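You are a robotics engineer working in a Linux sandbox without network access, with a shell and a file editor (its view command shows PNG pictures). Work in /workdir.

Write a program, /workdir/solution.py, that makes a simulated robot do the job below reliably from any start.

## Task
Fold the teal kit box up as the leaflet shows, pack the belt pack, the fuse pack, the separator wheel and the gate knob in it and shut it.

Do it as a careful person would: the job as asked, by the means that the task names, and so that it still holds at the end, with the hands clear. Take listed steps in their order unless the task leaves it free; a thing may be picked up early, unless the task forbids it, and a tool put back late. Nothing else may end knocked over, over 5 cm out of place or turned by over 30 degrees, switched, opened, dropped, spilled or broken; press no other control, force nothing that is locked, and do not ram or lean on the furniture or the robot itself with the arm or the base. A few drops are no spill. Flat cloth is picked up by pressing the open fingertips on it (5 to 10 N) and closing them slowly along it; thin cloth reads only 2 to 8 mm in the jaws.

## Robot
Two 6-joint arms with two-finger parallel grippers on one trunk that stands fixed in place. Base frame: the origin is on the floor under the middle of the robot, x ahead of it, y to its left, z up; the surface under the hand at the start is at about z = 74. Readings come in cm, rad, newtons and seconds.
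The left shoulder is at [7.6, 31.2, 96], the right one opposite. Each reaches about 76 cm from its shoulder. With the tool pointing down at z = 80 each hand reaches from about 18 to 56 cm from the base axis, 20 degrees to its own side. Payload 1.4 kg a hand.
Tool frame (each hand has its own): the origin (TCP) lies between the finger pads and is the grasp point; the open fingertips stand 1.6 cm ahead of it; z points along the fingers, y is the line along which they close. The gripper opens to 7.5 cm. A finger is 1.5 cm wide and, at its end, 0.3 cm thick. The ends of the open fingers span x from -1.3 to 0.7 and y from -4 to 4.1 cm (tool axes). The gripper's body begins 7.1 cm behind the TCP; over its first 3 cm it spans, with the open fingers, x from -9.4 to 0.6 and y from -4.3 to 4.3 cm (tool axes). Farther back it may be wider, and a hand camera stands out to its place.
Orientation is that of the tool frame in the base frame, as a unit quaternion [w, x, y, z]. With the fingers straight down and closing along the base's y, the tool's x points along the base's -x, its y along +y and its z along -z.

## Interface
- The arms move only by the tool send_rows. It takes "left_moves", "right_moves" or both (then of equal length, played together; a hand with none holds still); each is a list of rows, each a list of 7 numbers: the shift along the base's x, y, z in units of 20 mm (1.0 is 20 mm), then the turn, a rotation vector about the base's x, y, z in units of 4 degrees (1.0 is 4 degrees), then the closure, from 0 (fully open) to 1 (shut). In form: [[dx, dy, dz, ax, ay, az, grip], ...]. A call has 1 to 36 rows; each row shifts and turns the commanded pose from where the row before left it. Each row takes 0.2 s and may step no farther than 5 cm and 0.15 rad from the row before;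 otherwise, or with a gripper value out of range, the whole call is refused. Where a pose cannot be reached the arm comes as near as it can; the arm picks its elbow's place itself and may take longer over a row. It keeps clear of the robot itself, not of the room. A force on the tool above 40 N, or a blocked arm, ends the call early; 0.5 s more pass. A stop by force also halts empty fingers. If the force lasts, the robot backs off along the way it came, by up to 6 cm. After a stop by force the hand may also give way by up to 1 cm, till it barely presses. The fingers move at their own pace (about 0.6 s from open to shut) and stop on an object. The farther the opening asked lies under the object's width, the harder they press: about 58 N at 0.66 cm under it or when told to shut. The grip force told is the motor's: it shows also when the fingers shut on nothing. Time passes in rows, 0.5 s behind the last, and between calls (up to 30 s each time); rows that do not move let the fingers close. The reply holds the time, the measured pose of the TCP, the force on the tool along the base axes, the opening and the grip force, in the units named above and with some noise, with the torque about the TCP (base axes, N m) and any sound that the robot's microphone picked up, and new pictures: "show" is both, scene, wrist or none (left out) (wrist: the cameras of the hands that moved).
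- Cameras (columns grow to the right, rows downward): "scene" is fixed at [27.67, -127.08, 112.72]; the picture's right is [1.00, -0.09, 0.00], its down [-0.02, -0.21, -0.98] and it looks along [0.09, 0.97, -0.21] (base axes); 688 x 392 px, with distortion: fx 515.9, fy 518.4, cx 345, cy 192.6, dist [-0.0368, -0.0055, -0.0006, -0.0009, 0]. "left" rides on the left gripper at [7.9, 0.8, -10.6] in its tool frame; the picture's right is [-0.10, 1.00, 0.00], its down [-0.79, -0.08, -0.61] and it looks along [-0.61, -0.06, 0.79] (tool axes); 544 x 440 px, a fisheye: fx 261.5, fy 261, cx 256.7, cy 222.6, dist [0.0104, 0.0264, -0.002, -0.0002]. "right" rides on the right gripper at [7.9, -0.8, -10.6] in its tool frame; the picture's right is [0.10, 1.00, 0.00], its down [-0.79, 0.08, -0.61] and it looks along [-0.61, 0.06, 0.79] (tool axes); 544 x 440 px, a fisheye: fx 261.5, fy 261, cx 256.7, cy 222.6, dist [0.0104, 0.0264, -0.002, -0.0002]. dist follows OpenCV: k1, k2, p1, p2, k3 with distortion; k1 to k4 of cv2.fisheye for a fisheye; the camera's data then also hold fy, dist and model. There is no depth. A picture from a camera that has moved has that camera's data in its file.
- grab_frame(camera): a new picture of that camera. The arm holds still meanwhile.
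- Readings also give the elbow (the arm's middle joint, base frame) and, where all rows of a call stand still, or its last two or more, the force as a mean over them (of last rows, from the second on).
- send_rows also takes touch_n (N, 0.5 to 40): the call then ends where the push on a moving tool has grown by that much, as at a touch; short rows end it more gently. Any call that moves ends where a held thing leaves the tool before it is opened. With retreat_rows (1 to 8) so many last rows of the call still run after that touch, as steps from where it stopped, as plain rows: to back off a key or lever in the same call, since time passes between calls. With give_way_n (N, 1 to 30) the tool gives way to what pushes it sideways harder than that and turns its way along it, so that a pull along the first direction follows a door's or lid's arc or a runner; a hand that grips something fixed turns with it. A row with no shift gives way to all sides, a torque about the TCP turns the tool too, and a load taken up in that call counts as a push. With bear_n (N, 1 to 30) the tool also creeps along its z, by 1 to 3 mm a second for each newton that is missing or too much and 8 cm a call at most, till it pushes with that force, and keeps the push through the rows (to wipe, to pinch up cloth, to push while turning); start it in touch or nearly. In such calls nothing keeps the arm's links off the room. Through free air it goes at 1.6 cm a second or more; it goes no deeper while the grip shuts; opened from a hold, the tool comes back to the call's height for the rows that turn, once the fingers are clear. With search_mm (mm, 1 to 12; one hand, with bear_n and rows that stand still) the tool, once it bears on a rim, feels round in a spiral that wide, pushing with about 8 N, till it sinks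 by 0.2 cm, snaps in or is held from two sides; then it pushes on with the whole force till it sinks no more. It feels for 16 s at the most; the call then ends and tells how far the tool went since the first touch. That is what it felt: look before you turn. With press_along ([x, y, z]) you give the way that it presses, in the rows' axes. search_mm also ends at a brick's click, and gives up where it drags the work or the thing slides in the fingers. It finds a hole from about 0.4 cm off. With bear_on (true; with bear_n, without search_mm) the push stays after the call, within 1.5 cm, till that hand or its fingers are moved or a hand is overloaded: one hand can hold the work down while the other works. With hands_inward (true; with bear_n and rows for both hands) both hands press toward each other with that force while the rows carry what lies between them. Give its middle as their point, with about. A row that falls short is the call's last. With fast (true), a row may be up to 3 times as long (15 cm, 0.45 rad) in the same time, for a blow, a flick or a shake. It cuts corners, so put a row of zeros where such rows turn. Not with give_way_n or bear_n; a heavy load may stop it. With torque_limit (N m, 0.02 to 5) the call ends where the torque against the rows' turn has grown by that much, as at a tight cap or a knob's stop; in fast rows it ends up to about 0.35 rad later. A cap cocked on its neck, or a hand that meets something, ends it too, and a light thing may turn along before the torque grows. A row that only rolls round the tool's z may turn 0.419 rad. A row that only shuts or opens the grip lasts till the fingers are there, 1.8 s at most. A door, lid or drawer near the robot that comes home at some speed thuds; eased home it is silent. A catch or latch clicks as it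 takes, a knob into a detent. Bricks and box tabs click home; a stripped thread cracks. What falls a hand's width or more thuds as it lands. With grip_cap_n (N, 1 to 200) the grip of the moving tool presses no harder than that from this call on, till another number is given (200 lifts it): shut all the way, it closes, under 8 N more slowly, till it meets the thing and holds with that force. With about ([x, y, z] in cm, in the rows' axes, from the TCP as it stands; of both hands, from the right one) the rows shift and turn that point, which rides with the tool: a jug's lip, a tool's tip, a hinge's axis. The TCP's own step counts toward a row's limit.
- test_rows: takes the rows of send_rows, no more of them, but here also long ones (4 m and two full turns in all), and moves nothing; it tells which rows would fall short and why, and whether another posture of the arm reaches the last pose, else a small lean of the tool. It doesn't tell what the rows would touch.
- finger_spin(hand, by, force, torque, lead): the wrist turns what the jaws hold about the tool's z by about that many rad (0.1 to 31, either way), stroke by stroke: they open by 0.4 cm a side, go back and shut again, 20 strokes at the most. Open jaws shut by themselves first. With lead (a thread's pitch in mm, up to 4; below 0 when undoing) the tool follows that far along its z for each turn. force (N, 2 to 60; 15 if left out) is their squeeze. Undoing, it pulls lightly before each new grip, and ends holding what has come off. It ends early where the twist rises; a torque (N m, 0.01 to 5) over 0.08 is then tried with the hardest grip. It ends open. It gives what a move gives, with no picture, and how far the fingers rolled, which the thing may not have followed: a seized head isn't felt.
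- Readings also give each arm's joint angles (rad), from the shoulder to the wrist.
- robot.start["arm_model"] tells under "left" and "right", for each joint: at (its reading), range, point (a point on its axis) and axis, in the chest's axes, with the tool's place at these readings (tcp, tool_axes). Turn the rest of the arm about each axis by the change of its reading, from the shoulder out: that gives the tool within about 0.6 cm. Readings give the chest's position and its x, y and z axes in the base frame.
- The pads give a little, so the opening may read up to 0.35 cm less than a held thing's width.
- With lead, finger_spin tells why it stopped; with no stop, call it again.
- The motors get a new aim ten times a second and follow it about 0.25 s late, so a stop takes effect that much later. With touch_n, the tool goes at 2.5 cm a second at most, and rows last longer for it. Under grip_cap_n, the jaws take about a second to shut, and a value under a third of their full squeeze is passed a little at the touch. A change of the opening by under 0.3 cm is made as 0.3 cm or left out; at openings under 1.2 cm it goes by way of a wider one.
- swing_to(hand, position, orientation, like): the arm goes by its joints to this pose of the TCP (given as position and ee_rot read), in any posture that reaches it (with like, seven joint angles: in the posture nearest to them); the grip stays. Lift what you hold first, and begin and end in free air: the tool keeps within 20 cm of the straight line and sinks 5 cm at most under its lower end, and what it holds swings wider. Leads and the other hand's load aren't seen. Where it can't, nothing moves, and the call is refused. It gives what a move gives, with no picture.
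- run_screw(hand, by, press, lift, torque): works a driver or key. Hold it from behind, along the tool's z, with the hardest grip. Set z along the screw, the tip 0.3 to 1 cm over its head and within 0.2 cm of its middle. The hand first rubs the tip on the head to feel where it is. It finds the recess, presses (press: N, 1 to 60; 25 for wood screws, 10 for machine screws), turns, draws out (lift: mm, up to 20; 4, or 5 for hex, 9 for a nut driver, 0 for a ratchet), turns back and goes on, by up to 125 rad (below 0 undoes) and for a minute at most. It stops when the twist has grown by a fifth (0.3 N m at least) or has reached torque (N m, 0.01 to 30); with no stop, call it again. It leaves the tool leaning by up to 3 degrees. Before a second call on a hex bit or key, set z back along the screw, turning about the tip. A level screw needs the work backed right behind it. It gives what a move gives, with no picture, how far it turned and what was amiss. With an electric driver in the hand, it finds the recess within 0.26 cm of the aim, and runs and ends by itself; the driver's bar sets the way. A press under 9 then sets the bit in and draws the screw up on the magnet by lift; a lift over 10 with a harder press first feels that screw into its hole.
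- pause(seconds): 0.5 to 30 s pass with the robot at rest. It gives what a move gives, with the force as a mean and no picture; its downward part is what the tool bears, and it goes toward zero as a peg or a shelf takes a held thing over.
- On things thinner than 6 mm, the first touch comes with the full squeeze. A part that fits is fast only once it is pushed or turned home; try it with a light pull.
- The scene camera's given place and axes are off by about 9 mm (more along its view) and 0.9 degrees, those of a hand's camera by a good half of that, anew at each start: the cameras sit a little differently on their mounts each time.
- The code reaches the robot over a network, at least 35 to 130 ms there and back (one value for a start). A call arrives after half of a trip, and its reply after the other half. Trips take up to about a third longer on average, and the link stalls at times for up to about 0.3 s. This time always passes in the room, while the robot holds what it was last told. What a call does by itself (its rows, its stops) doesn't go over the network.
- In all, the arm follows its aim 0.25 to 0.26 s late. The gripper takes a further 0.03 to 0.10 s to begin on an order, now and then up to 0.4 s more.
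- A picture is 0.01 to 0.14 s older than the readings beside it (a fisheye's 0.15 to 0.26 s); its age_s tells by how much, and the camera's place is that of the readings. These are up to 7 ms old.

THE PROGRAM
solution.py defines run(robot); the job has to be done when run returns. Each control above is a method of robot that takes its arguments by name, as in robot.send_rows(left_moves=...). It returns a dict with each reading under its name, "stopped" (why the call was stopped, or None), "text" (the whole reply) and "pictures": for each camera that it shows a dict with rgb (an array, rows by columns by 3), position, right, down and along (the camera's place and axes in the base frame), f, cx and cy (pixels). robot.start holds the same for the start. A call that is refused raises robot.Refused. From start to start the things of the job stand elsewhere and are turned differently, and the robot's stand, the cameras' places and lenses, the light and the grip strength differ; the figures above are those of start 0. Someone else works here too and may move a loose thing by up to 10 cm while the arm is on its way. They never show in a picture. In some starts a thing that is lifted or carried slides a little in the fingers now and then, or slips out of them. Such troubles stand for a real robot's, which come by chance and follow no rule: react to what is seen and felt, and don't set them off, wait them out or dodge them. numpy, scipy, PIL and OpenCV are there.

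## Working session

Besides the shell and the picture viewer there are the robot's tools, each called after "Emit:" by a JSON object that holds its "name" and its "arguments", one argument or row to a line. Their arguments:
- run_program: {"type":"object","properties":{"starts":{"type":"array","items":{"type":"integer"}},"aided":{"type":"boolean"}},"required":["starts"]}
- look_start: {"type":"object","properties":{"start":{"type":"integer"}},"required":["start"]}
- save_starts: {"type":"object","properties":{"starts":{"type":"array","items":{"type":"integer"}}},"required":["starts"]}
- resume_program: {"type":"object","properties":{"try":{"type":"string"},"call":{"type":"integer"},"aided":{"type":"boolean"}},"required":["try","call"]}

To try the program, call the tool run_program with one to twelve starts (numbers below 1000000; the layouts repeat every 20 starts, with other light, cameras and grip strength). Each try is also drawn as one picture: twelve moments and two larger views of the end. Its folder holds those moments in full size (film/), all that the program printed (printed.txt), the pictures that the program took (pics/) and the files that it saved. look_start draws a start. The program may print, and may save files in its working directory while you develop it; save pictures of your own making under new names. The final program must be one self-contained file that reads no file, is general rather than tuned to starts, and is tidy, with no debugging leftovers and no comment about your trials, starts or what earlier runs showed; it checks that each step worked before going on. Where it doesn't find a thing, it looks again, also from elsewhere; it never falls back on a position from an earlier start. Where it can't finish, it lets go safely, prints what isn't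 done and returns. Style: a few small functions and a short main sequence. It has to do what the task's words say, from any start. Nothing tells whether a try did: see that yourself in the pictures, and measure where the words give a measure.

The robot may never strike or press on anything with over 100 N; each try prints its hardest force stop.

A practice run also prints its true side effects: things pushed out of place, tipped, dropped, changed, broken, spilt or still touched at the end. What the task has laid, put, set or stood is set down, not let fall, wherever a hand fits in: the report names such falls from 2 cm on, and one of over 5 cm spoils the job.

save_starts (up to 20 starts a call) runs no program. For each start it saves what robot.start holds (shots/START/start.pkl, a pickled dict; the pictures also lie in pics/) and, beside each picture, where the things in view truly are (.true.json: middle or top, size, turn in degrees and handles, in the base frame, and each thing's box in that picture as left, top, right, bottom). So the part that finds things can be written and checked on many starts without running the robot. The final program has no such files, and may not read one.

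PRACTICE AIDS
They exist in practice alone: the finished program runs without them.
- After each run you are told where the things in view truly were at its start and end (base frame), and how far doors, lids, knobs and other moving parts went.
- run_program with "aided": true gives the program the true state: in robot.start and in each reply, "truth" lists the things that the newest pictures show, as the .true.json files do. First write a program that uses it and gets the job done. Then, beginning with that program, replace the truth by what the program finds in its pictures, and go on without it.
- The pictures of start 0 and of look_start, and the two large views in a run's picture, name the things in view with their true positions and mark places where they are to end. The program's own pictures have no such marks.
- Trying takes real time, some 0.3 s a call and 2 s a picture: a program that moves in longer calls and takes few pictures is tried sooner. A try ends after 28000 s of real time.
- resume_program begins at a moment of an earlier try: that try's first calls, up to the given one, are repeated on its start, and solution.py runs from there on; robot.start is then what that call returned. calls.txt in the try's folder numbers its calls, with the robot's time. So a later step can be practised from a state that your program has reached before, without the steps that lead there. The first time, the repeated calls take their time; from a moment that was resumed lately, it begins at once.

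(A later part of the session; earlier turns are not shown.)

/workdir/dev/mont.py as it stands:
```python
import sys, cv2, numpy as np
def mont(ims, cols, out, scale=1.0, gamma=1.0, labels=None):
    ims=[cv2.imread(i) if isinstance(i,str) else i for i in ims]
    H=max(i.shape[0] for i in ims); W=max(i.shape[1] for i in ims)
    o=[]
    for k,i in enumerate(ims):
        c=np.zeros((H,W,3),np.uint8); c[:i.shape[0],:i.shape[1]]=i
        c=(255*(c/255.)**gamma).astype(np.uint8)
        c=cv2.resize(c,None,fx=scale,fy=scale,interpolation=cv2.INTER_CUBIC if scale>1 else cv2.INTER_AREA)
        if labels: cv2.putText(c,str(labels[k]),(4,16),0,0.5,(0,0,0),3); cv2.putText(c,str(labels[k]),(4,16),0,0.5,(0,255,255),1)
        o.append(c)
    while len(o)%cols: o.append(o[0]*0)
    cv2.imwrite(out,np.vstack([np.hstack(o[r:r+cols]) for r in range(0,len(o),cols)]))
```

```bash
cd /workdir/dev; cat p6_fold.py
```

```text
# ---------------------------------------------------------------- folding

FRONT = ("front", "rim", "inner")
FRONT_STATES = [(90, 90, 90)] + [(front, *rest) for front in (0, 10, 25, 40, 52, 64)
                                 for rest in ((0, 0), (14, 3), (26, 3), (40, 10), (45, 35), (52, 60))]


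def repeat(rig, done, work, check, failure):
    """Works at a step, and again for as long as the check shows that it is not done."""
    if failure in rig.robot.skip and "the back wall" not in failure: return  # dbg
    for attempt in range(6):
        if done():
            rig.robot.skip.add(failure)  # dbg
            return
        with rig.trying():
            work(attempt)
        with rig.trying():
            check()
        mark(rig, None, failure.split(" does")[0].split(" do ")[0][4:].replace(" ", "_") + "_" * attempt)  # dbg
    if not done():
        raise Failed(failure)


def enter(rig, hand, pose, grip):
    """Brings a hand from its own side to above a pose, and has a look from there."""
    up = shift(0, 0, rig.headroom(hand) - apply(pose, TIP)[2]) @ pose
    rig.go(hand, shift(0, 8 * OUTWARD[hand], 0) @ up, up, grip=grip, speed=14)
    rig.look(hand)


def hold(rig, hand, pose, force, brace=0 * Z):
    """Holds the card down with the shut fingers, and braces it sideways against the other hand."""
    enter(rig, hand, pose, SHUT)
    rig.go(hand, shift(0, 0, 0.8) @ pose)
    rig.press(hand, pose, force)
    rig.go(hand, shift(0, 0, -0.2) @ pose, push=rig.push[hand] + brace, speed=3)


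def inspect(rig, hand, point, questions, height=14, yaw=0):
    """Measures the box's place and the angles of some creases, from above a point of it."""
    for further in 0, 4, 8:
        target = apply(rig.box, (point[0], point[1] + further * OUTWARD[hand], 0))
        way = target[:2] - SHOULDERS[hand]
        lean = -np.interp(np.linalg.norm(way) + height + further, (46, 78), (0, 35)) * unit(way)
        above = hand_at(target, yaw - 4 * further * OUTWARD[hand], lean) @ shift(-3, 0, -height - further)
        rig.move({hand: [shift(max(0, 32 - above[0, 3]), 0, 0) @ above]}, grip={hand: OPEN}, speed=14)
        rig.belief.loosen(1, 2)
        if rig.belief.measure(rig.view(hand), questions):
            compare(rig, "seen")  # dbg
            return rig.park(hand)
    raise Failed("the box does not look as it should")


def drag(rig, goal):
    """Slides the box along the bench under both hands, set as far apart as the flat panels let them."""
    spots = 27, -16 if max(map(rig.angle, FRONT)) < 12 else -2.5

    def pads(place, height):
        left, right = apply(box_at(*place), [(0, v, height) for v in spots])
        return {"left": hand_at(left, -45, easy_lean("left", left) + (0, 15)),
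                "right": hand_at(right, 25, easy_lean("right", right) + (0, -12))}

    def tips():
        return np.array([apply(rig.pose(hand), TIP)[:2] @ (1, 1j) for hand in HANDS])

    rig.move({hand: [pose] for hand, pose in pads(rig.belief.place, rig.headroom("left")).items()}, grip=dict.fromkeys(HANDS, SHUT), speed=14)
    for hand in HANDS:
        rig.look(hand)
    aim = place = rig.belief.place
    rig.move({hand: [pose] for hand, pose in pads(place, 1).items()})
    for hand, pose in pads(place, CARD).items():
        rig.press(hand, inv(rig.box) @ pose, 8)
    held = (tips() - place[:2] @ (1, 1j)) / np.exp(1j * np.radians(place[2]))
    for _ in range(3):
        way = np.linspace(aim, aim + goal - place, 4)[1:]
        rig.move({hand: [pads(p, CARD - 0.3)[hand] for p in way] for hand in HANDS}, speed=5, push=dict(rig.push))
        angle = np.angle(np.diff(tips()) / np.diff(held))[0]
        middle = tips().mean() - held.mean() * np.exp(1j * angle)
        aim, place = way[-1], np.array([middle.real, middle.imag, np.degrees(angle)])
        if np.abs((goal - place) / (0.5, 0.7, 2)).max() < 1:
            break
    rig.belief.x[BOX_PART] = place
    rig.move({hand: [shift(0, 0, z) @ rig.pose(hand) for z in (1, 10)] for hand in HANDS})
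    rig.belief.loosen(2, 5)
    for hand in HANDS:
        rig.look(hand)
    compare(rig, "dragged")  # dbg
    rig.park(*HANDS)


def haul(rig, goal):
    """Slides the box along the bench by its locked front wall."""
    grasp = hand_at((-0.8, -7.83, 4.2), 0, (-6, 0))
    enter(rig, "right", grasp, 0.5)
    rig.go("right", grasp, speed=5)
    rig.go("right", grasp, grip=SHUT, grip_cap_n=20)
    note(rig, f"wall {rig.now['right_grip_width']}", ["right"])  # dbg
    rig.move({"right": [box_at(*place) @ grasp for place in np.linspace(rig.belief.place, goal, 4)]}, speed=3)
    rig.belief.x[BOX_PART] = goal
    rig.go("right", *[grasp] * 4, grip=0.5, grip_cap_n=200)
    rig.go("right", shift(0, 0, 6) @ grasp, speed=6)
    rig.belief.loosen(1, 3)
    rig.look("right")
    compare(rig, "hauled")  # dbg
    rig.park("right")


def bring_box(rig, bench, x, y, yaw=0):
    """Gets the box to a place, with nothing in the way of the work."""
    goal = np.array([x, y, yaw])
    for attempt in range(4):
        way = (goal - rig.belief.place) / (1.2, 2, 4.5)
        if np.abs(way).max() < 1 + 0.2 * attempt:
            return
        zone = (np.abs(GRID - ((bench.far + bench.near) / 2, -1)) < ((bench.near - bench.far) / 2 + 17, 32)).all(-1)
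        for place in np.linspace(rig.belief.place, goal, 6):
            zone |= cover(apply(box_at(*place), edge_points(rig.belief.angles(), -1)))
        clear(rig, bench, zone)
        if rig.angle("front") > 80:
            haul(rig, goal)
        else:
            drag(rig, goal + way.clip(-1, 1) * (0.6, 0.6, 2))  # the hands fall a little short


class Flap:
    """A panel beside a flat one, as a hand works on it."""

    def __init__(self, hand, spot, out, length, lean, aside=0):
        """`spot` is on the crease and `out` points across it; the wrist leans outward and aside."""
        self.hand, self.length, self.lean, self.aside = hand, length, lean, aside
        self.spot, self.out = np.r_[spot, 0.0], np.r_[out, 0.0]
        self.yaw = -90 * OUTWARD[hand] * abs(out[0])
        self.side = int(np.sign(hand_at((0, 0, 0), self.yaw)[:3, 1] @ self.out))

    def at(self, x, z, gap=7.5, lean=0):
        """The outer finger's end x outside the crease and z above it."""
        lean = self.aside * OUTWARD[self.hand] * Y + (self.lean + lean) * self.out
        return finger_at(self.spot + x * self.out + z * Z, self.yaw, lean[:2], self.side, gap)

    def finger(self, rig):
        """Where the outer finger's end is: how far outside the crease, and how far above it."""
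        tip = rig.tip(self.hand, self.side) - self.spot
        return np.array([tip @ self.out, tip[2]])

    def lift(self, rig):
        """Leans a fingertip on the flat panel's edge and draws it up by friction, so that it stays ajar."""
        hand, length = self.hand, self.length
        rig.go(hand, self.at(length + 1, 0.8), grip=OPEN)
        rig.press(hand, self.at(length + 1, -CARD), 11)
        note(rig, "down", [hand], side=self.side)  # dbg
        rise = np.clip(self.finger(rig)[1] + 0.35, -0.4, 0.5)

        def edge(angle, off=0):  # the finger has to slant like a ramp, or the edge creeps off its end
            return self.at(*polar(length, angle) + (off, rise if angle else -CARD - 0.2), lean=10 - self.lean)

        for up in rig.push[hand][2] + 1.5 * np.arange(10):  # eases off till the finger slides along the bench to the edge
            rig.go(hand, self.at(length, -CARD - 0.2), push=up * Z - 7 * self.out, speed=3)
            if self.finger(rig)[0] < length:
                break
        note(rig, f"slid {up:.0f}", [hand], side=self.side)  # dbg
        rig.go(hand, edge(0), push=(up - 6) * Z - 7 * self.out, speed=1.5)
        rig.go(hand, edge(9), push=-10 * self.out, speed=1)
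        note(rig, "edge", [hand], side=self.side)  # dbg
        off = self.finger(rig)[0] - length
        if abs(off) < 1.5:
            rig.go(hand, edge(22, off), push=-9.5 * self.out, speed=0.7)
            rig.go(hand, edge(35, off), edge(48, off), push=-9 * self.out, speed=2)
            note(rig, "lifted", [hand], side=self.side)  # dbg
        if abs(off) >= 1.5 or self.finger(rig)[0] < polar(length, 48)[0] + off - 2.2:
            raise Amiss("the finger slipped off the card's edge")
        rig.go(hand, edge(35, off), self.at(length + 1 + off, 2.2), speed=4)

    def stand(self, rig):
        """Pushes the panel from ajar to nearly upright."""
        length = self.length
        rig.go(self.hand, self.at(length + 1, 2.2), self.at(length + 0.9, 0.1), grip=OPEN, push=[0 * Z, -2 * Z], speed=5)
        rig.go(self.hand, *[self.at(*polar(length, a) - (0, 1.1)) for a in (17, 30, 45, 60, 70)], push=-4 * self.out, speed=4)

    def bend(self, rig, angle):
        """Pushes the panel on over to `angle`, holds it there a while and lets it spring back."""
        hand, length, height = self.hand, self.length, self.length - 2
        rig.go(hand, self.at(0.8, height, 6, 4), self.at(0, height, 4.5, 8), grip=[0.2, 0.4], push=-4 * self.out, speed=4)
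        x = height / np.tan(np.radians(115))
        for push in 2, 4, 6, 8:
            rig.go(hand, self.at(x, height, 3, 10), grip=0.6, push=-push * self.out, speed=4)
            note(rig, "over", [hand], side=self.side, cam=hand)  # dbg
            if self.finger(rig)[0] < x + 0.5:
                break
        rig.go(hand, self.at(*polar(length - 1.7, 135), 3, 10), push=-0.55 * push * self.out - 3 * Z, speed=4)
        for more in range(-8, 15, 2):  # the finger has to push down now, or it would slide off the edge
            rig.go(hand, self.at(*polar(length - 1.7, angle + more), 3, 10), speed=2,
                   push=-0.3 * push * self.out - (6.5 + more / 4) * Z)
            if np.angle(self.finger(rig) @ (1, 1j), deg=True) % 360 > angle - 5:
                break
        note(rig, f"down {more}", [hand], side=self.side, cam=hand)  # dbg
        rig.wait(8)
        note(rig, "bent", [hand], side=self.side, cam=hand)  # dbg
        rig.go(hand, self.at(x, height, 3, 10), self.at(0, height, 4, 5), self.at(2, height, 5), self.at(2, length + 1.5, 5),
               grip=[0.6, closure(4), closure(5), closure(5)], speed=5)


# For each side wall: how it is worked on, and how the other hand holds the card.
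SIDES = {
    "far side": (Flap("right", (9.65, -1), (1, 0), 5.5, 9, 22), hand_at((-1.5, 3, CARD), -110, (-20, 22))),
    "near side": (Flap("left", (-9.65, 1), (-1, 0), 5.5, 6, 23), hand_at((3, -5, CARD), 45, (0, -38))),
}
# For each ear: the hand that sweeps it, and its first and last yaw and lean. It leans away from the ear, to push low.
EARS = {
    "near back ear": ("left", (54, -8, 18), (50, 16, 18)),
    "near front ear": ("right", (-82, -8, -18), (-72, 16, -18)),
    "far back ear": ("left", (78, 2, 25), (66, -20, 18)),
    "far front ear": ("right", (-88, 7, -20), (-88, -16, -18)),
}


def fold_side(rig, crease, attempt):
    flap, holder = SIDES[crease]
    for hand in "right", "left":
        if hand == flap.hand:
            enter(rig, hand, flap.at(flap.length + 1, 0), OPEN)
        else:
            hold(rig, hand, holder, 24, 5 * flap.out)
    if rig.angle(crease) < 14:
        flap.lift(rig)
    flap.stand(rig)
    flap.bend(rig, 149 + (rig.angle(crease) > 62) * (3 + 2 * attempt))
    for ear in hanging_on([crease])[1:]:  # the flat panels bend a side's ears outward as it goes over
        rig.belief.expect(ear, -22, 10)
    rig.park("left", "right")


def fold_ear(rig, crease, attempt):
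    """Sweeps an ear round its upright crease, from outside to well past square."""
    s, e = (1 if "far" in crease else -1), (1 if "back" in crease else -1)
    hand, first, last = EARS[crease]

    def at(angle, reach=4.6, z=1.0):
        beyond, inside = polar(reach, angle)
        yaw, *lean = first + np.subtract(last, first) * np.interp(angle, (-50, -20, 30, 150), (0.35, 0, 0, 1))
        return hand_at((s * (9.65 - inside), e * (7.8 + beyond), z), yaw, lean)

    def push(angle):
        beyond, inside = polar(1.3 * (angle > 0), angle + 90)
        return -s * inside, e * beyond, 0

    hold(rig, OTHER[hand], hand_at((0, -16, CARD), 20, (0, -15)) if e > 0 else hand_at((0, 21, CARD), -20, (0, 15)), 14)
    out = 3.4 - polar(5.95, min(rig.angle(crease), 0))[1]
    start, angles = at(-np.degrees(np.arctan2(out, 3)), np.hypot(out, 3), 1.5), np.linspace(-20, 166, 13)
    enter(rig, hand, start, SHUT)
    rig.go(hand, start, speed=6)
    rig.go(hand, *map(at, angles), push=list(map(push, angles)), speed=4)
    note(rig, "ear", [hand], cam=hand)  # dbg
    rig.go(hand, *map(at, (145, 125, 105, 85, 65)), at(65, z=8), speed=6)
    rig.park(hand, OTHER[hand])


def stand_sides(rig):
    """Pushes the side walls upright: folding the ears leaves them leaning outward."""
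    def at(s, out, z):
        return hand_at((s * (9.65 + out), -7, z), 90, (0, -25))

    enter(rig, "right", at(1, 3, 0), SHUT)
    for s in 1, -1:
        rig.go("right", at(s, 3, rig.headroom("right")), at(s, 3, 3.5))
        rig.go("right", at(s, 1.2, 3.5), at(s, 0.3, 3.5), push=[0 * X, -4 * s * X], speed=4)
        rig.wait(2)
        note(rig, "nudge", ["right"], cam="right")  # dbg
        rig.go("right", at(s, 0.8, 3.5), at(s, 2, 3.5), at(s, 2, rig.headroom("right")), speed=4)
        rig.belief.expect("far side" if s > 0 else "near side", 88, 3)


def astride(x, z, outer, lean=15, push=(0, 0)):
    """The inner finger's end x outside the front crease and z above it, the other one at least `outer` outside it."""
    gap = min(max(0, outer - x - 0.3) / np.cos(np.radians(lean)), 7.5)
    return finger_at((0, -8.17 - x, z), 0, (0, -lean), 1, gap), closure(gap), (0, -push[0], push[1])


def pinching(gap, z, up=0):
    """The jaws across the front wall, with the inner wall between them."""
    return hand_at((-0.8, -8.4 + gap / 2, z), 0, (-6, 0)), closure(gap), (0, 0, up)


def raise_front(rig):
    """Pushes the front wall up from flat, and the inner wall over till it is level."""
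    rim = Flap("right", (0, -13.66), (0, -1), 5.94, 12)
    enter(rig, "right", rim.at(7, 0), OPEN)
    if edge_points(rig.belief.angles())[EDGE_PANEL == list(PANELS).index("inner"), 2].max() < 1.3:
        rim.lift(rig)
    rig.go("right", rim.at(7.5, 6), speed=6)
    rig.play("right", [astride(13.5, 6, 0), astride(13, 0.2, 0)], 6)
    rig.play("right", [astride(11.3, 0.2, 0, push=(-3, 0))]
             + [astride(*polar(11.43, a) + (0.3, -1.8 - a / 150), 0.7, push=(-3, 0)) for a in (20, 35, 50, 65, 80, 90)], 4)
    note(rig, "up", ["right"], side=1, cam="left")  # dbg
    rig.play("right", [astride(*polar(2.4 + a / 100, a) + (0, 5.6), 2, push=polar(3, a + 90)) for a in range(105, 181, 15)], 3)


def raise_bent_front(rig):
    """Pushes the front wall up with the outer finger, after a try that has left the inner wall bent over."""
    def outer(x, z):
        return finger_at((0, -8.17 - x, z), 0, (0, -30), -1), OPEN, (0, 0, 0)

    x, z = polar(4.4, rig.angle("front")) + (2, -0.7)
    enter(rig, "right", outer(x, 0)[0], OPEN)
    arc = [polar(4.4, a) + (0.4, -0.5) for a in np.linspace(rig.angle("front") + 5, 90, 5)]
    rig.play("right", [outer(x, max(z, 0.3)), *[outer(*point) for point in arc], astride(-3.4, 6.5, 0.5)], 3)


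def roll_front(rig):
    """Raises the front wall and rolls the inner wall over the ears, till the fingers stand astride both."""
    fresh = rig.angle("rim") + rig.angle("inner") < 65
    stand_sides(rig)
    if fresh:
        raise_front(rig)
    else:
        raise_bent_front(rig)
    note(rig, "over", ["right"], side=1, cam="left")  # dbg
    rig.play("right", [astride(*polar(3.4, a) + (-0.68, 5.49) - polar(0.3, a + 90), 0.7 + fresh * slack, lean, (0, -4))
                       for a, slack, lean in ((195, 0.8, 15), (210, 0.4, 11), (225, 0, 7.5))]
             + [pinching(3.3, 2), pinching(3.2, 1.3)], 2)
    note(rig, "low", ["right"], side=1, cam="left")  # dbg


def stroke_front(rig):
    """Pinches the inner wall to the front wall and strokes it down, till its tabs click into their slots."""
    if rig.tip("right", 1)[1] < -6.6 or rig.tip("right")[2] > 2.8:
        raise Amiss("the inner wall did not go down")
    for gap, z in (2.6, 1.3), (2.2, 1.5), (1.8, 1.8):
        rig.play("right", [pinching(gap, z, 2)] * 2, 1)
    for _ in range(3):
        for gap, z in (1.4, 2.2), (0.9, 2.8):
            rig.play("right", [pinching(gap, z, 2)] * 2, 1)
        note(rig, f"pinch {rig.now['right_grip_width']}", ["right"], side=1, cam="left")  # dbg
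        rig.go("right", *[pinching(0.9, 2.8)[0]] * 6, grip=SHUT, grip_cap_n=10)
        rig.play("right", [(pinching(0.9, z)[0], SHUT, -push * Z) for z, push in ((2.4, 4), (2, 7), (1.6, 9), (1.2, 11))], 1)
        note(rig, f"stroked {rig.now['right_grip_width']} {rig.now['right_finger_force']}", ["right"], side=1, cam="left")  # dbg
        rig.go("right", *[pinching(0.9, 0.7)[0]] * 5, push=-4 * Z, grip=closure(1.5), grip_cap_n=200)
        if rig.clicks:
            break
    rig.go("right", *[pinching(1, z)[0] for z in (1.2, 1.2, 8)], grip=0.6, speed=5)
    note(rig, f"released", ["right"], side=1, cam="left")  # dbg


def seat_tabs(rig):
    """Presses on the inner edge of the front wall's top, here and there, till the tabs click home."""
    enter(rig, "right", hand_at((-5, -7.7, 0), 90), SHUT)
    for v in -7.75, -8.15:
        for u in -5, 5:
            pose = hand_at((u, v, 5.8), 90)
            rig.go("right", shift(0, 0, 2.5) @ pose, shift(0, 0, 0.5) @ pose, speed=5)
            rig.press("right", pose, 28 if v < -8 else 20)
            note(rig, f"seat {rig.clicks}", ["right"], cam="right")  # dbg
            rig.go("right", pose, shift(0, 0, 2.5) @ pose, speed=4)
        if rig.clicks:
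            break
    rig.park("right")


def lock_front(rig, bench):
    """Folds the double front wall and locks it."""
    def check():
        inspect(rig, "right", (0, -6), [(FRONT, FRONT_STATES)])

    def work(_):
        bring_box(rig, bench, bench.far, -9)
        hold(rig, "left", hand_at((-0.3, 4.6, CARD), 55, (-5, 27)), 22)
        rig.clicks = 0
        if rig.angle("front") < 80:
            roll_front(rig)
        else:
            enter(rig, "right", *pinching(3.2, 1.3)[:2])
            rig.play("right", [pinching(3.2, 1.3)], 5)
        stroke_front(rig)
        rig.park("right", "left")
        check()
        mark(rig, None, "rolled")  # dbg
        if rig.angle("front") > 80:
            seat_tabs(rig)

    repeat(rig, lambda: rig.angle("front") > 80 and rig.clicks, work, check, "the front wall does not lock")
    for crease in *FRONT, "near front ear", "far front ear":
        rig.belief.expect(crease, 90, 0.5)


def fold(rig, bench, crease, place, wanted):
    """Folds a crease, with the box at a place that suits it, so that it stays between two angles."""
    middle = np.mean(PANELS[crease][3], 0).clip((-9.5, -6), (9.5, 28))

    def work(attempt):
        bring_box(rig, bench, *place)
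        (fold_side if crease in SIDES else fold_ear)(rig, crease, attempt)

    def check():
        inspect(rig, "left" if middle[1] > 3 else "right", middle, [([crease], np.c_[-66 * (crease in EARS):125:6])])

    repeat(rig, lambda: wanted[0] < rig.angle(crease) < wanted[1], work, check, f"the {crease} does not stay folded")
```

```bash
cd /workdir/dev; cat p5_things.py; cat rp.py; cat t54.py; cat final.py; cat dbg.py
```

```text
# ---------------------------------------------------------------- moving the things

SHOULDERS = {"left": np.array([6.0, 31.0]), "right": np.array([6.0, -31.0])}
GRASP = hand_at((-0.7, 0, 0.35), 0, (-10, 0))  # the tool, from the middle of a thing's underside


def hand_for(place):
    return "left" if place[1] > -4 else "right"


def easy_lean(hand, place):
    """How a hand leans to reach far out, and to keep off the robot's own body close in."""
    way = place[:2] - SHOULDERS[hand]
    return (np.interp(place[0], (20, 30), (20, 0)), 0) - np.interp(np.linalg.norm(way), (42, 54, 62, 72), (0, 20, 36, 55)) * unit(way)


def reaching(hand, place, height):
    """A pose for the fingers' end anywhere on a hand's side of the bench."""
    s, (x, y) = OUTWARD[hand], place[:2] - SHOULDERS[hand]
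    lean = easy_lean(hand, place) + (0, s * np.interp(place[0], (50, 58), (0, 10)))
    return hand_at((*place[:2], TABLE + height), np.clip(s * np.degrees(np.arctan2(y, x)) - 80, -112, -50) * s, lean)


def awkwardness(hand, places, margin):
    """By how many cm places miss lying a margin inside the patch where a hand can grasp at any yaw."""
    outside = np.maximum(np.linalg.norm(places - SHOULDERS[hand], axis=-1) - 48, 34 - places[..., 0])
    return np.maximum(outside + margin, 0)


def glance(rig, bench, hand, name):
    """Looks for a thing from where a hand is, and notes all that it sees from near. Tells whether it saw it."""
    seen = sorted(sightings(rig.belief, rig.view(hand)), reverse=True)
    bench.places.update({thing: np.array(place) for doubt, thing, *place in seen if doubt < 1.5 or thing == name})
    note_things(rig, bench, seen)  # dbg
    return any(thing == name for _, thing, *_ in seen)


def seek(rig, bench, name):
    """Looks all over the bench for a thing."""
    bench.places.pop(name, None)
    for place in OVERVIEWS + [((30, 42, 92), -50, (5, 0)), ((44, 44, 90), 20, (-10, -10)), ((38, 14, 99), -10, (0, 0))]:
        for hand in HANDS:
            rig.move({hand: [station(hand, *place)]}, grip={hand: OPEN}, speed=14)
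            found = glance(rig, bench, hand, name)
            rig.park(hand)
            if found:
                return
    raise Failed(f"the {name} was not found")


def hover(rig, bench, name, pose_at):
    """Brings a hand over a thing, and makes sure by a look from there that it is still where it was."""
    before, hand = bench.places[name], hand_for(bench.places[name])
    rig.move({hand: [shift(0, 0, 8) @ pose_at(hand, before)]}, grip={hand: OPEN}, speed=14)
    if not glance(rig, bench, hand, name):
        rig.park(hand)
        seek(rig, bench, name)
    elif np.linalg.norm((bench.places[name] - before)[:2]) < 2:
        return hand
    raise Amiss(f"the {name} is not where it was")


def slide(rig, bench, name, zone):
    """Slides a thing under the fingertips, to where it is out of a zone and easy to grasp."""
    height = THINGS[name][0][2]
    hand = hover(rig, bench, name, lambda hand, place: reaching(hand, place, height))
    margin = ndimage.distance_transform_edt(~zone) - ndimage.distance_transform_edt(zone) - radius(name)
    way = bench.route(rig.belief, name, 50 * np.maximum(2.5 - margin, 0) + 15 * awkwardness(hand, GRID, 2.5))
    start = reaching(hand, bench.places[name], height)
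    rig.move({hand: [shift(0, 0, z) @ start for z in (4, 0.8)]}, grip={hand: SHUT}, speed=6)
    rig.press(hand, inv(rig.box) @ start, 7)
    end, lead = apply(rig.pose(hand), TIP)[:2], np.zeros(2)
    grabbed = end - bench.places[name][:2]
    for place in way + way[-1:] * 3:
        if np.linalg.norm(place - end) > 0.8:
            rig.move({hand: [reaching(hand, place + lead, height - 0.3)]}, speed=5, push={hand: -3 * Z})
            end = apply(rig.pose(hand), TIP)[:2]
            lead = np.clip(lead + 0.7 * (place - end), -5, 5)
    bench.places[name][:2] = end - grabbed
    rig.move({hand: [reaching(hand, end, height + z) for z in (0, 2, 8)]}, speed=6, grip={hand: [SHUT, SHUT, OPEN]})
    glance(rig, bench, hand, name)
    rig.park(hand)


def misplaced(bench, name, zone):
    """Whether a thing lies in a zone, or where it is hard to grasp."""
    place = bench.places[name][:2]
    return awkwardness(hand_for(place), place, 0) > 0 or (zone & (bench.distance(name) < radius(name))).any()


def clear(rig, bench, zone):
    """Slides the things out of a zone and within easy reach, the outermost first."""
    for _ in range(10):
        names = [name for name in bench.places if misplaced(bench, name, zone)]
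        if not names:
            return
        with rig.trying():
            slide(rig, bench, max(names, key=lambda name: abs(bench.places[name][1])), zone)
    raise Failed("the things could not be got out of the way")


def grasp_pose(hand, name, place):
    """The tool's pose for grasping a thing across its width."""
    length, width, _ = THINGS[name][0]
    way = place[:2] - SHOULDERS[hand]
    handy = np.degrees(np.arctan2(way[1], way[0])) - 15 * OUTWARD[hand]
    yaw = handy if length == width else handy + (place[2] - handy + 90) % 180 - 90
    return shift(*place[:2], TABLE) @ turn(Z, yaw) @ GRASP


def pick(rig, bench, name):
    """Grasps a thing and lifts it a little. Gives the hand that has it."""
    hand = hover(rig, bench, name, lambda hand, place: grasp_pose(hand, name, place))
    pose = grasp_pose(hand, name, bench.places[name])
    rig.move({hand: [shift(0, 0, 3) @ pose]}, speed=6)
    lag = between(rig.pose(hand), rig.goal[hand])[:3].clip(-0.7, 0.7)
    rig.move({hand: [shift(lag) @ pose]}, speed=4)
    rig.move({hand: [shift(lag) @ pose]}, grip={hand: SHUT}, grip_cap_n=35)
    note(rig, f"grasp {rig.now[hand + '_grip_width']}", [hand])  # dbg
    carry(rig, hand, name, [shift(0, 0, 1.8) @ pose], 4)
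    return hand


def holds(rig, hand, name):
    return rig.grip[hand] == SHUT and abs(rig.now[hand + "_grip_width"] - THINGS[name][0][1]) < 0.9


def carry(rig, hand, name, poses, speed):
    """Moves a hand that holds a thing, and makes sure that it still does."""
    rig.move({hand: poses}, speed=speed, carrying=True)
    if not holds(rig, hand, name):
        raise Amiss(f"the {name} is not in the fingers")


def set_down(rig, hand, name, pose):
    """Lowers a thing from above a pose of the hand till it rests, and lets go of it."""
    def at(height):
        return shift(0, 0, height) @ pose

    carry(rig, hand, name, [at(7), at(1)], 5)
    rig.move({hand: [at(-0.3)]}, speed=2, push={hand: -2 * Z})
    note(rig, f"set {rig.now[hand + '_grip_width']}", [hand])  # dbg
    rig.move({hand: [at(0)] * 4}, grip={hand: closure(THINGS[name][0][1] + 1.2)}, grip_cap_n=200)
    rig.move({hand: [at(3), at(9)]}, speed=6)
    rig.move({hand: [at(11)]}, grip={hand: OPEN})


def is_packed(rig, bench, name):
    """Whether a thing was last seen inside the box."""
    return name in bench.places and (np.abs(apply(inv(rig.box), (*bench.places[name][:2], TABLE))[:2] - (0, 1)) < (8.5, 8)).all()


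def free_spot(rig, bench, name, yaw):
    """A thing's own place in the box or, if another one has fallen there, the nearest place with room for it."""
    (length, width, _), own = THINGS[name]
    spots = np.array([own, *itertools.product(np.linspace(-4.3, 3.6, 17), np.linspace(-3.5, 2.6, 13))])
    room, half = np.full(len(spots), 0.2), np.roll((length / 2, width / 2 + 0.7), yaw // 90)
    cube = np.array(list(itertools.product(np.linspace(-0.5, 0.5, 5), repeat=3)))
    for other in set(THINGS) - {name}:
        if is_packed(rig, bench, other):
            x, y, direction = bench.places[other]
            body = apply(inv(rig.box) @ shift(x, y, TABLE) @ turn(Z, direction), cube * THINGS[other][0])[:, :2]
            room = np.minimum(room, (np.abs(body - spots[:, None]) - half).max(-1).min(1))
    return spots[np.argmax(room - 0.02 * np.linalg.norm(spots - own, axis=1))]


def put_in(rig, bench, hand, name):
    """Carries a thing over the front wall or the lid, and sets it down in the box."""
    length, width, _ = THINGS[name][0]
    yaw = 90 * (hand == "right" and length == width)
    held, place = turn(Z, yaw) @ GRASP, free_spot(rig, bench, name, yaw)
    way = [shift(place[0], -15, z) @ held for z in (2.5, 7.5)]
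    if hand == "left":
        card = edge_points(rig.belief.angles())
        brink = card[card[:, 2] > 9, 1].min(initial=20) - 5.5
        way = [shift(0, 33, 2.5) @ held] + [shift(0, v, rig.headroom(hand)) @ turn(Y, -15) @ held for v in (30, brink)]
    carry(rig, hand, name, [rig.box @ pose for pose in [*way, shift(*place, 7.5) @ held]], 10)
    rig.look(hand)
    set_down(rig, hand, name, rig.box @ shift(*place, CARD) @ held)
    if not glance(rig, bench, hand, name):
        del bench.places[name]
    rig.move({hand: [rig.box @ pose for pose in way[:0:-1]]}, speed=14)
    rig.park(hand)


def pack(rig, bench, name):
    """Gets a thing into the box. After a mishap it goes back on the bench, if it is still held, and the box is looked at."""
    for _ in range(8):
        if name not in bench.places:
            seek(rig, bench, name)
        if is_packed(rig, bench, name):
            return
        before, zone = bench.places[name], ndimage.binary_dilation(box_cover(rig.belief), iterations=5)
        with rig.trying():
            if misplaced(bench, name, zone):
                slide(rig, bench, name, zone)
            else:
                put_in(rig, bench, pick(rig, bench, name), name)
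            continue
        for hand in HANDS:
            if holds(rig, hand, name):
                with rig.trying():
                    set_down(rig, hand, name, grasp_pose(hand, name, before))
                    rig.park(hand)
        inspect_lid(rig)
    raise Failed(f"the {name} could not be packed")
"""Offline replay helpers for runs of the final build."""
from lib import *
import json, sys
from PIL import Image
class Replay:
    def __init__(s, run, st):
        s.run=run; S=start(st); s.B=Belief(S); s.ims=[]
        s.mount={h:inv(read_pose(S,h))@camera_of(S['pictures'][h]) for h in HANDS}
        s.names=[os.path.basename(f)[:-4] for f in sorted(glob.glob(f'/workdir/runs/{run}/pics/*.png'))][3:]
    def view(s,n):
        name=next(x for x in s.names if int(x[:3])==n); h=name.split('_')[1]
        pic=json.load(open(f'/workdir/runs/{s.run}/pics/{name}.json')); pic['rgb']=np.array(Image.open(f'/workdir/runs/{s.run}/pics/{name}.png').convert('RGB'))
        tool=camera_of(pic)@inv(s.mount[h]); m,q=margin(h,tool); q,m=s.B.arms[h].solve(tool,q)
        if m>.1: print('IK miss',n,m)
        return View(h,pic,{h+'_joint angles':np.radians(np.insert(q,2,0)),h+'_position':tool[:3,3],h+'_ee_rot':np.roll(Rotation.from_matrix(tool[:3,:3]).as_quat(),1)})
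    def survey(s):
        B=s.B; views=[s.view(int(n[:3])) for n in s.names[:12]]
        for h in HANDS: B.see_fingertips([v for v in views if v.hand==h])
        first=next(v for v in views[5:]+views[:5] if B.find(v,21,76))
        for v in views:
            if v is not first: B.see(v,WIDE_SEARCH)
        s.show('survey')
    def show(s,t):
        B=s.B; sd=dict(zip(CREASES,np.sqrt(np.diag(B.cov))[CREASE_PART]))
        print(t,B.place,' '.join(f"{k} {B.angles()[k]:.0f}~{sd[k]:.0f}" for k in LID+WINGS),SEEN[-4:]); SEEN.clear()
    def look(s,n):
        s.B.loosen(.3,.7); v=s.view(n); print(s.B.see(v,WIDE_SEARCH),end=' '); s.show(n); s.ims.append(overlay(s.B,v))
    def meas(s,n,q):
        s.B.loosen(1,2); v=s.view(n); print(s.B.measure(v,q),end=' '); s.show(n); s.ims.append(overlay(s.B,v))
    def lid(s,n,flap=False):
        s.meas(n,[(LID,[(90,90,90)]+[(*x,s.B.angles()['flap']) for x in LID_STATES])]+[(['flap'],np.c_[-24:130:6])]*flap)
    def wing(s,n,w): s.meas(n,[([w],np.c_[-24:130:6])])
    def sheet(s,k=4,f=.8,sel=None):
        ims=[cv2.resize(i,None,fx=f,fy=f) for j,i in enumerate(s.ims) if sel is None or j in sel]
        while len(ims)%k: ims.append(ims[0]*0)
        cv2.imwrite('/tmp/a.png',np.vstack([np.hstack(ims[i:i+k]) for i in range(0,len(ims),k)]))
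from rp import *
import copy
R=Replay('085_start132',132); R.survey(); B=R.B
for c in CREASES:
    if c not in hanging_on(['back']): B.expect(c,90,0.5 if c in FRONT or 'front' in c else 3)
B.x[BOX_PART]=38,-4,0; B.loosen(3,4)
for n in 439,443,446: R.look(n)
for n,a in zip(LID,(43,13,0)): B.expect(n,a,8)
B.loosen(1,2); v=R.view(488); B.see(v,WIDE_SEARCH,hanging_on(LID))
fi=CREASE_PART.start+CREASES.index('flap')
for back,lid in (32,20),(40,10),(40,20),(48,10),(48,0):
    x=B.x.copy(); x[fi-2:fi]=back,lid; out=[]
    for a in range(-24,130,6): x[fi]=a; out.append(round(B.agreement(v,x)))
    print(back,lid,out, 'best',-24+6*np.argmax(out))
base=copy.deepcopy(B)
for f in 42,60,90:
    R.B=B=copy.deepcopy(base); print('forced',f)
    for n,a in zip(LID,(40,10,f)): B.expect(n,a,6)
    B.see(v); R.look(492); B.x[BOX_PART]=42,-13,22; B.loosen(1,3); R.look(499)
    for w,a,b,c,d in (("far wing",503,511,525,529),("far wing",533,540,553,557),("far wing",561,567,580,584),("near wing",588,595,608,613)):
        R.look(a); R.look(b)
        for n,x in zip(("back","lid",w),(43,13,100)): B.expect(n,x,8)
        R.lid(c); R.wing(d,w)
#!/usr/bin/env python3
"""Builds the tidy solution.py."""
import glob, os, re, subprocess
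os.chdir('/workdir/dev')
HEAD = '''"""Folds the teal kit box, packs the four things in it and shuts it.

The hand cameras' pictures are matched against a model of the box. That gives its place and crease angles, and also
what the arms' readings are off by. Each crease is bent past square so that it springs back to about square, is then
measured, and is worked again if need be.
"""
'''
src = ''.join(open(f).read() for f in sorted(glob.glob('p[0-8]_*.py')))
src = HEAD + ''.join(l for l in src.splitlines(True) if not l.rstrip().endswith('# dbg'))
src = re.sub(r'\n{4,}', '\n\n\n', src)
compile(src, 'solution.py', 'exec')
assert not re.search(r'\b(note|mark|compare|note_things)\(|SEEN\b|dbg|truth|open\(', src)
open('/workdir/solution.py', 'w').write(src)
print(len(src.splitlines()), 'lines')


# ---- development helpers
import pickle, time
np.set_printoptions(precision=2, suppress=True, linewidth=170)
TRUE_NAMES = {"front wall": "front", "wall top": "rim", "inner wall": "inner", "back wall": "back", "lid": "lid", "lid flap": "flap",
              "left side": "near side", "right side": "far side", "left lid wing": "near wing", "right lid wing": "far wing",
              "left front ear": "near front ear", "right front ear": "far front ear", "left back ear": "near back ear", "right back ear": "far back ear"}

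def true_angles(truth):
    return {TRUE_NAMES[t["name"][13:]]: t["now"] for t in truth or [] if t["name"][13:] in TRUE_NAMES and "now" in t}

def true_box(truth):
    for t in truth or []:
        if t["name"] == "teal kit box":
            return t["centre"], t["yaw"], t.get("tilt")

def overlay(belief, view, x=None, scale=1):
    im = cv2.resize(view.picture["rgb"][..., ::-1], None, fx=scale, fy=scale, interpolation=cv2.INTER_CUBIC)
    x = belief.x if x is None else x
    poses = panel_poses(belief.angles(x)); stack = np.array(list(poses.values()))[EDGE_PANEL]
    pts = np.einsum("nij,nj->ni", stack[:, :3, :3], EDGE_POINTS) + stack[:, :3, 3]
    C = inv(belief.camera(view, x)) @ belief.box(x)
    vis = first_hit(poses, inv(C)[:3, 3], pts) > 0.99
    for p, cut in zip(project(view.picture, apply(C, pts[vis])), EDGE_CUT[vis]):
        cv2.circle(im, tuple(np.int32((p + .5) * scale - .5)), 1, (0, 0, 255) if cut else (255, 0, 255), -1)
    return im

class Logged:
    """Records every call for offline study."""
    def __init__(self, robot):
        self._r, self.start, self.Refused = robot, robot.start, robot.Refused
        self.log = [("start", {}, robot.start)]
        self.angles, self.boxtrue, self.n = true_angles(robot.start.get("truth")), true_box(robot.start.get("truth")), 0
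        self.marks = {}; self.n0 = 0; self.shown = {}; self.told = {}; self.skip = set()
    def __getattr__(self, name):
        def call(**kw):
            r = getattr(self._r, name)(**kw)
            self.n += 1
            self.log.append((name, kw, r))
            if r.get("pictures"):
                self.fresh = true_angles(r.get("truth")); self.angles.update(self.fresh); self.boxtrue = true_box(r.get("truth")) or self.boxtrue
            odd = [x for x in r.get("text", "").split("\n") if x and not x.startswith(("left_", "right_", "time_s", "chest", "left joints", "right joints", "taken", "stops so far"))]
            if odd or r.get("stopped"): print("   !", self.n + self.n0, [x[:150].replace("out of reach, approached as far as the arm can", "") for x in odd] or r.get("stopped"))
            return r
        return call

def vec(v, n=1): return '(' + ' '.join('%g' % (round(float(x), n) + 0) for x in v) + ')'

def note(rig, tag, hands=HANDS, cam=None, side=0, gap=7.5):
    R = rig.robot
    s = "%3d %-10s" % (R.n + getattr(R, "n0", 0), tag)
    for h in hands:
        P = TIP + [0, side * (rig.now[h + "_grip_width"] / 2 + .15), 0]
        aim, tip = apply(inv(rig.box) @ rig.goal[h], P), apply(inv(rig.box) @ rig.pose(h), P)
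        s += " %s %s off %s F %s" % (h[0], vec(tip), vec(tip - aim), vec(rig.box[:3, :3].T @ rig.now[h + "_force"], 0))
    if cam:
        for c in cam.split() if R.start.get('truth') or STATE else (): R.grab_frame(camera=c)
        s += " | " + " ".join("%s=%.0f" % ("".join(w[:2] for w in k.split()), v) for k, v in R.angles.items() if abs(v - R.told.get(k, 0)) > 2.5) + " " + str(R.boxtrue and vec([*R.boxtrue[0][:2], R.boxtrue[1], R.boxtrue[2] or 0]))
        R.told.update({k: v for k, v in R.angles.items() if abs(v - R.told.get(k, 0)) > 2.5})
    print(s)

def short(k): return "".join(w[:2] for w in k.split())

def compare(rig, tag):
    R = rig.robot; B = rig.belief; A = B.angles()
    show = [k for k in CREASES if abs(R.angles.get(k, 0) - A[k]) > 2.5 or abs(A[k] - R.shown.get(k, 0)) > 3]
    R.shown.update({k: A[k] for k in show})
    print("%3d %-8s t %.0f box %s true %s |" % (R.n + R.n0, tag, rig.now["time_s"], vec(B.place), R.boxtrue and vec([*R.boxtrue[0][:2], R.boxtrue[1]])),
          " ".join("%s %.0f/%.0f" % (short(k), R.angles.get(k, 0), A[k]) for k in show), "|", *SEEN[-3:])
    SEEN.clear()

def note_things(rig, bench, seen):
    T = {t["name"]: t for t in rig.robot.log[-1][2].get("truth") or []}
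    print("%3d things" % (rig.robot.n + rig.robot.n0), *["%s d%.1f (%.1f %.1f %.0f) %s" % (n[:4], d, x, y, a, vec(np.array([x, y]) - T[n]["centre"][:2]) if n in T else "") for d, n, x, y, a in seen])

def mark(rig, bench, name):
    """Remembers the state for resume_program."""
    R = rig.robot; bench = R.bench = bench or R.bench
    n = R.n + R.n0
    R.marks[name] = pickle.loads(pickle.dumps(dict(n=n, x=rig.belief.x, cov=rig.belief.cov, loose=rig.belief.loose, aim=rig.aim, grip=rig.grip, goal=rig.goal, push=rig.push, clicks=rig.clicks,
                         skip=R.skip, angles=R.angles, model={"arm_model": R.model["arm_model"], "chest position": R.model["chest position"]}, bench=bench.__dict__)))
    print("@", name, n)

def restore(rig, state):
    rig.belief.x, rig.belief.cov, rig.belief.loose = state["x"], state["cov"], state["loose"]
    rig.aim, rig.grip, rig.goal, rig.push, rig.clicks = (state[k] for k in ("aim", "grip", "goal", "push", "clicks"))
    bench = Bench.__new__(Bench); bench.__dict__.update(state["bench"])
    return bench

_print = print
def print(*a, **k):
    _print(*a, **k, file=_out, flush=True) if QUIET else _print(*a, **k)
    if QUIET and str(a[0]).startswith(("Again", "FAILED", "DONE")): _print(*a, **k)
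QUIET = False

def run(robot):
    import base64, zlib, traceback
    global QUIET, _out; QUIET = True; _out = open("out.txt", "w")
    R = Logged(robot)
    R.model = robot.start
    state = STATE and pickle.loads(zlib.decompress(base64.b64decode(STATE)))
    if state:
        R.model = state["model"]; R.start = dict(robot.start, **R.model); R.n0 = state["n"]; R.angles = dict(state["angles"]); R.skip = state.get("skip", set())
    rig = Rig(R)
    try:
        bench = restore(rig, state) if state else survey(rig)
        if not state: compare(rig, "survey"); mark(rig, bench, "survey")
        R.bench = bench
        main(rig, bench)
        print("DONE")
    except Exception as why:
        print("FAILED", [f"{f.name}:{f.lineno}" for f in traceback.extract_tb(why.__traceback__)], repr(why))
    finally:
        for _, _, r in R.log:
            for p in r.get("pictures", {}).values(): p["rgb"] = cv2.imencode(".png", p["rgb"])[1] if p["rgb"].ndim == 3 else p["rgb"]
        pickle.dump(R.log, open("log.pkl", "wb")); pickle.dump(R.marks, open("marks.pkl", "wb"))

SEEN = []
```

```bash
cd /workdir/dev; cat mk.py; echo ------; cat e47.py; echo ------; cat all.py; echo -----; cat lib.py; ls /workdir/runs | tail -50 | tr '\n' ' '
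```

```text
#!/usr/bin/env python3
"""mk.py experiment.py [run mark]"""
import sys, glob, pickle, os, re
os.chdir('/workdir/dev')
from lg import rundir
src=''.join(open(f).read() for f in sorted(glob.glob('p[0-8]_*.py')))+open('dbg.py').read()+'\n\n'+open(sys.argv[1]).read()
state=None
if len(sys.argv)>2:
    a=sys.argv[2].split(':'); d=rundir(a[0], int(a[1]) if len(a)>1 else None)
    state=pickle.load(open(d+'/marks.pkl','rb'))[sys.argv[3]]; print('resume',os.path.basename(d),state['n'])
import base64,zlib
src+='\nSTATE = '+repr(state and base64.b64encode(zlib.compress(pickle.dumps(state))).decode())+'\n'
compile(src,'solution.py','exec')
open('/workdir/solution.py','w').write(src)
------
def main(rig, bench):
    fold_aloft(rig, "flap")
    inspect_lid(rig, "flap")
    fold_back(rig, bench)
    shut(rig)
------
main = job
-----
import glob, os
os.chdir('/workdir/dev')
exec(''.join(open(f).read() for f in sorted(glob.glob('p[0-8]_*.py')))+open('dbg.py').read())
from lg import *
from mont import mont
def start(s): return pickle.load(open(f'/workdir/shots/{s}/start.pkl','rb'))
def truth(s):
    import json
    d={}
    for c in ['scene','left','right']:
        for t in json.load(open(f'/workdir/shots/{s}/pics/000_{c}.true.json'))['things']:
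            d[t['name']]=t
    return d
def camera_of(pic): return frame(pic["position"], [pic[a] for a in ("right", "down", "along")])
S2=start(2); ARMS={h:Arm(S2,h) for h in HANDS}
def margin(h,pose):
    a=ARMS[h]; best=-99
    az=np.degrees(np.arctan2(pose[1,3]-a.points[0][1],pose[0,3]-6))*a.axes[0][2]
    yaw=np.degrees(np.arctan2(-pose[1,0],-pose[0,0]))
    q0=np.array([az,40,60,60,90,np.clip((az*a.axes[0][2]-yaw)*-a.axes[5][2],-110,110)])
    q,m=a.solve(pose,q0)
    if m>.05: return -m,q
    return np.abs(q[:,None]-a.limits).min(),q
def belief_at(n,name,s=None):
    M=pickle.load(open(rundir(n,s)+'/marks.pkl','rb'))[name]
    B=Belief(M['model']); B.x=np.array(M['x']); B.cov=np.array(M['cov']); B.loose=np.array(M['loose']); return B
def views_of(L):
    out=[]
    for i,(name,kw,r) in enumerate(L):
        if 'left_position' in r: now=r
        for h in HANDS:
            if h in r.get('pictures',{}) and name!='start':
                v=View(h,r['pictures'][h],now); v.i=i; v.truth=r.get('truth'); v.now=now; out.append(v)
    return out

# ---- rough shape of an arm, as spheres (offline planning only)
def _toolspheres():
    S=[]
    for x in (-8,-5.5,-3,-0.7):
        for y in (-2.9,0,2.9): S.append((x,y,-8.6,1.7))
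    for x in (-6,-2.5):
        for y in (-3.5,0,3.5): S.append((x,y,-11,2))
    S+= [(-4.3,0,-14,3.2),(2.5,0,-10,1.8),(5,0,-10.5,2),(8.3,0,-11,2.8)]
    return np.array(S,float)
TOOLS=_toolspheres()
def spheres(h,pose,gap=7.5,q=None):
    if q is None: m,q=margin(h,pose)
    tool,P,A=ARMS[h].chain(q)
    S=[np.c_[apply(pose,TOOLS[:,:3]),TOOLS[:,3]]]
    F=[(x,s*(gap/2+0.15+0.07*(1.6-z)),z,0.3+0.07*(1.6-z)) for s in (-1,1) for z in (1.3,0,-1.5,-3,-4.5,-6) for x in np.arange(0.3,-1.3-(1.6-z)*0.93,-1.2)]
    F=np.array(F); S.append(np.c_[apply(pose,F[:,:3]),F[:,3]])
    c=P[5]-pose[:3,2]*3.6; out=unit(P[4]-c)
    S.append([[*(c+out*k),3.3] for k in (0,3.5,7)])
    S.append([[*P[3],3.6],[*(P[3]+out*4),3.2]])
    S.append([[*((P[3]+c)/2+out*5.5),3.2]])
    S.append([[*(P[2]+(P[3]-P[2])*t),4.3] for t in np.linspace(0,0.9,8)])
    S.append([[*(P[1]+(P[2]-P[1])*t),4.5] for t in np.linspace(0,1,8)])
    return np.vstack(S)
def gap_between(a,b):
    d=np.linalg.norm(a[:,None,:3]-b[None,:,:3],axis=-1)-a[:,None,3]-b[None,:,3]
    i,j=np.unravel_index(d.argmin(),d.shape); return d.min(),i,j
def plate_gap(a):
    a=a[:-8]; d=np.c_[np.maximum(a[:,0]-17,0),np.maximum(np.maximum(80-a[:,2],a[:,2]-86),0)]
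    return (np.linalg.norm(d,axis=1)-a[:,3]).min()
def check(B,left=None,right=None,gl=0,gr=7.5):
    out=[];S={}
    for h,p,g in (("left",left,gl),("right",right,gr)):
        if p is None: continue
        m,q=margin(h,B@p); S[h]=spheres(h,B@p,g,q)
        out.append("%s lim %.0f elbow %.0f plate %.1f low %.1f"%(h[0],m,q[2],plate_gap(S[h]),(S[h][:len(TOOLS),2]-S[h][:len(TOOLS),3]).min()-TABLE))
    if len(S)==2: out.append("apart %.1f (%d,%d)"%gap_between(S["left"],S["right"]))
    return " | ".join(out)
def card_gap(S, box, angles):
    best=(99,None)
    for name,pose in panel_poses(angles).items():
        p=apply(inv(box@pose),S[:,:3]); c=np.array(PANELS[name][3]); n=unit((np.roll(c,-1,0)-c)[:,::-1]*[1,-1])
        out=np.maximum((p[:,:2]@n.T-(c*n).sum(1)).max(1),0)
        d=(np.hypot(out,p[:,2])-S[:,3]-CARD).min()
        if d<best[0] and abs((box@pose)[2,2])<0.99: best=(d,name)
    return best
075_start52 075_start58 075_start61 075_start69 076_start100 076_start102 076_start104 076_start105 076_start106 076_start107 076_start113 076_start114 076_start115 076_start116 077_start43 078_start24 078_start42 078_start45 078_start51 079_start45 080_start45 081_start44 081_start53 081_start57 081_start59 081_start62 081_start64 082_start120 082_start121 082_start122 082_start123 082_start124 082_start125 082_start126 082_start127 082_start128 082_start129 083_start123 083_start125 084_start125 085_start130 085_start131 085_start132 085_start133 085_start134 085_start135 085_start136 085_start137 085_start138 085_start139 
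```

```bash
cd /workdir/runs; for d in 083_* 084_*; do echo == $d; grep -E "^@|seen" $d/out.txt | awk '/@ front_wall/{f=1} f' | cut -c1-190 | head -24; done | head -120
```

```text
== 083_start123
@ front_wall 402
464 seen     t 806 box (37.7 -4.3 0.8) true (39.2 -4.5 1) | ri 87/90 ba -0/38 li 17/19 fl -9/-9 | 168/173 169/170 242/243
@ back_wall 465
507 seen     t 890 box (42.1 -12.5 20.3) true (43.6 -12.7 20) | ri 87/90 in 93/90 ba 43/44 li 13/12 fl -19/-14 fawi 95/95 | 244/246 132/132 180/180
511 seen     t 899 box (42 -12.4 20.2) true (43.6 -12.7 20) | ri 87/90 in 93/90 | 205/190 241/225
@ far_wing 512
543 seen     t 962 box (42.1 -12.6 20.9) true (43.6 -12.7 21) | ri 87/90 in 93/90 ba 40/40 li 16/16 fl -19/-19 newi 94/100 | 186/188 134/135 183/184
547 seen     t 971 box (42.1 -12.6 20.7) true (43.6 -12.7 21) | ri 87/90 in 93/90 newi 94/94 | 233/214 266/240
@ near_wing 548
589 seen     t 1049 box (38.5 -4.7 1.7) true (39.7 -4.9 2) | ri 86/90 in 94/90 ba 40/18 fl 54/52 | 267/294 173/175 292/310
@ flap 590
607 seen     t 1099 box (38.4 -4.7 1.7) true (39.7 -4.8 2) | ri 86/90 in 94/90 ba 90/42 li 18/19 | 147/161 181/182 316/298
@ back_wall 608
@ belt 628
@ fuse 648
@ sepa 667
@ gate 686
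733 seen     t 1313 box (39.1 -3.9 1.8) true (40 -4.3 2) | ri 85/90 in 94/90 ba 88/87 li 92/98 fl 88/90 nesi 89/86 nebaea 90/97 fasi 89/94 | 152/159 166/203 246/262
@ lid 734
== 083_start125
@ front_wall 386
450 seen     t 755 box (38.5 -3.7 0.1) true (37.9 -3.9 0) | ri 87/90 ba -0/35 li 17/22 fl -11/-6 nesi 89/86 nebaea 89/90 fasi 90/94 | 175/179 159/187 257/292
@ back_wall 451
492 seen     t 836 box (41.8 -12.4 20.3) true (41.6 -12.6 20) | ri 86/90 in 93/90 ba 40/41 li 15/15 fl -20/-17 nesi 89/90 fasi 90/91 fawi 95/94 | 235/248 125/132 175/183
496 seen     t 844 box (41.9 -12.5 20.2) true (41.6 -12.6 20) | ri 86/90 in 93/90 | 190/184 222/218
@ far_wing 497
528 seen     t 905 box (41.7 -12.3 20.8) true (41.4 -12.5 21) | ri 86/90 in 93/90 ba 41/38 newi 95/100 | 195/199 125/131 174/182
532 seen     t 913 box (41.9 -12.3 20.6) true (41.4 -12.5 21) | ri 86/90 in 93/90 ba 41/36 fl -20/-16 newi 95/94 | 220/223 252/241
@ near_wing 533
573 seen     t 989 box (38.5 -4 1.1) true (37.7 -4.3 1) | ri 85/90 in 94/90 ba 36/18 fl 54/46 nesi 89/86 fasi 90/94 | 268/221 169/183 275/301
@ flap 574
591 seen     t 1037 box (38.4 -4.1 1.1) true (37.8 -4.3 1) | ri 85/90 in 94/90 ba 90/41 li 18/20 fl 54/52 fasi 90/93 | 159/175 164/181 294/297
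@ back_wall 592
@ belt 612
@ fuse 632
@ sepa 651
@ gate 670
713 seen     t 1244 box (39.1 -3.2 1.3) true (38.1 -3.6 1) | ri 86/90 in 94/90 ba 88/89 li 92/100 fl 88/90 nesi 89/84 nebaea 90/80 fasi 90/97 | 162/169 139/182 239/259
@ lid 714
== 084_start125
```

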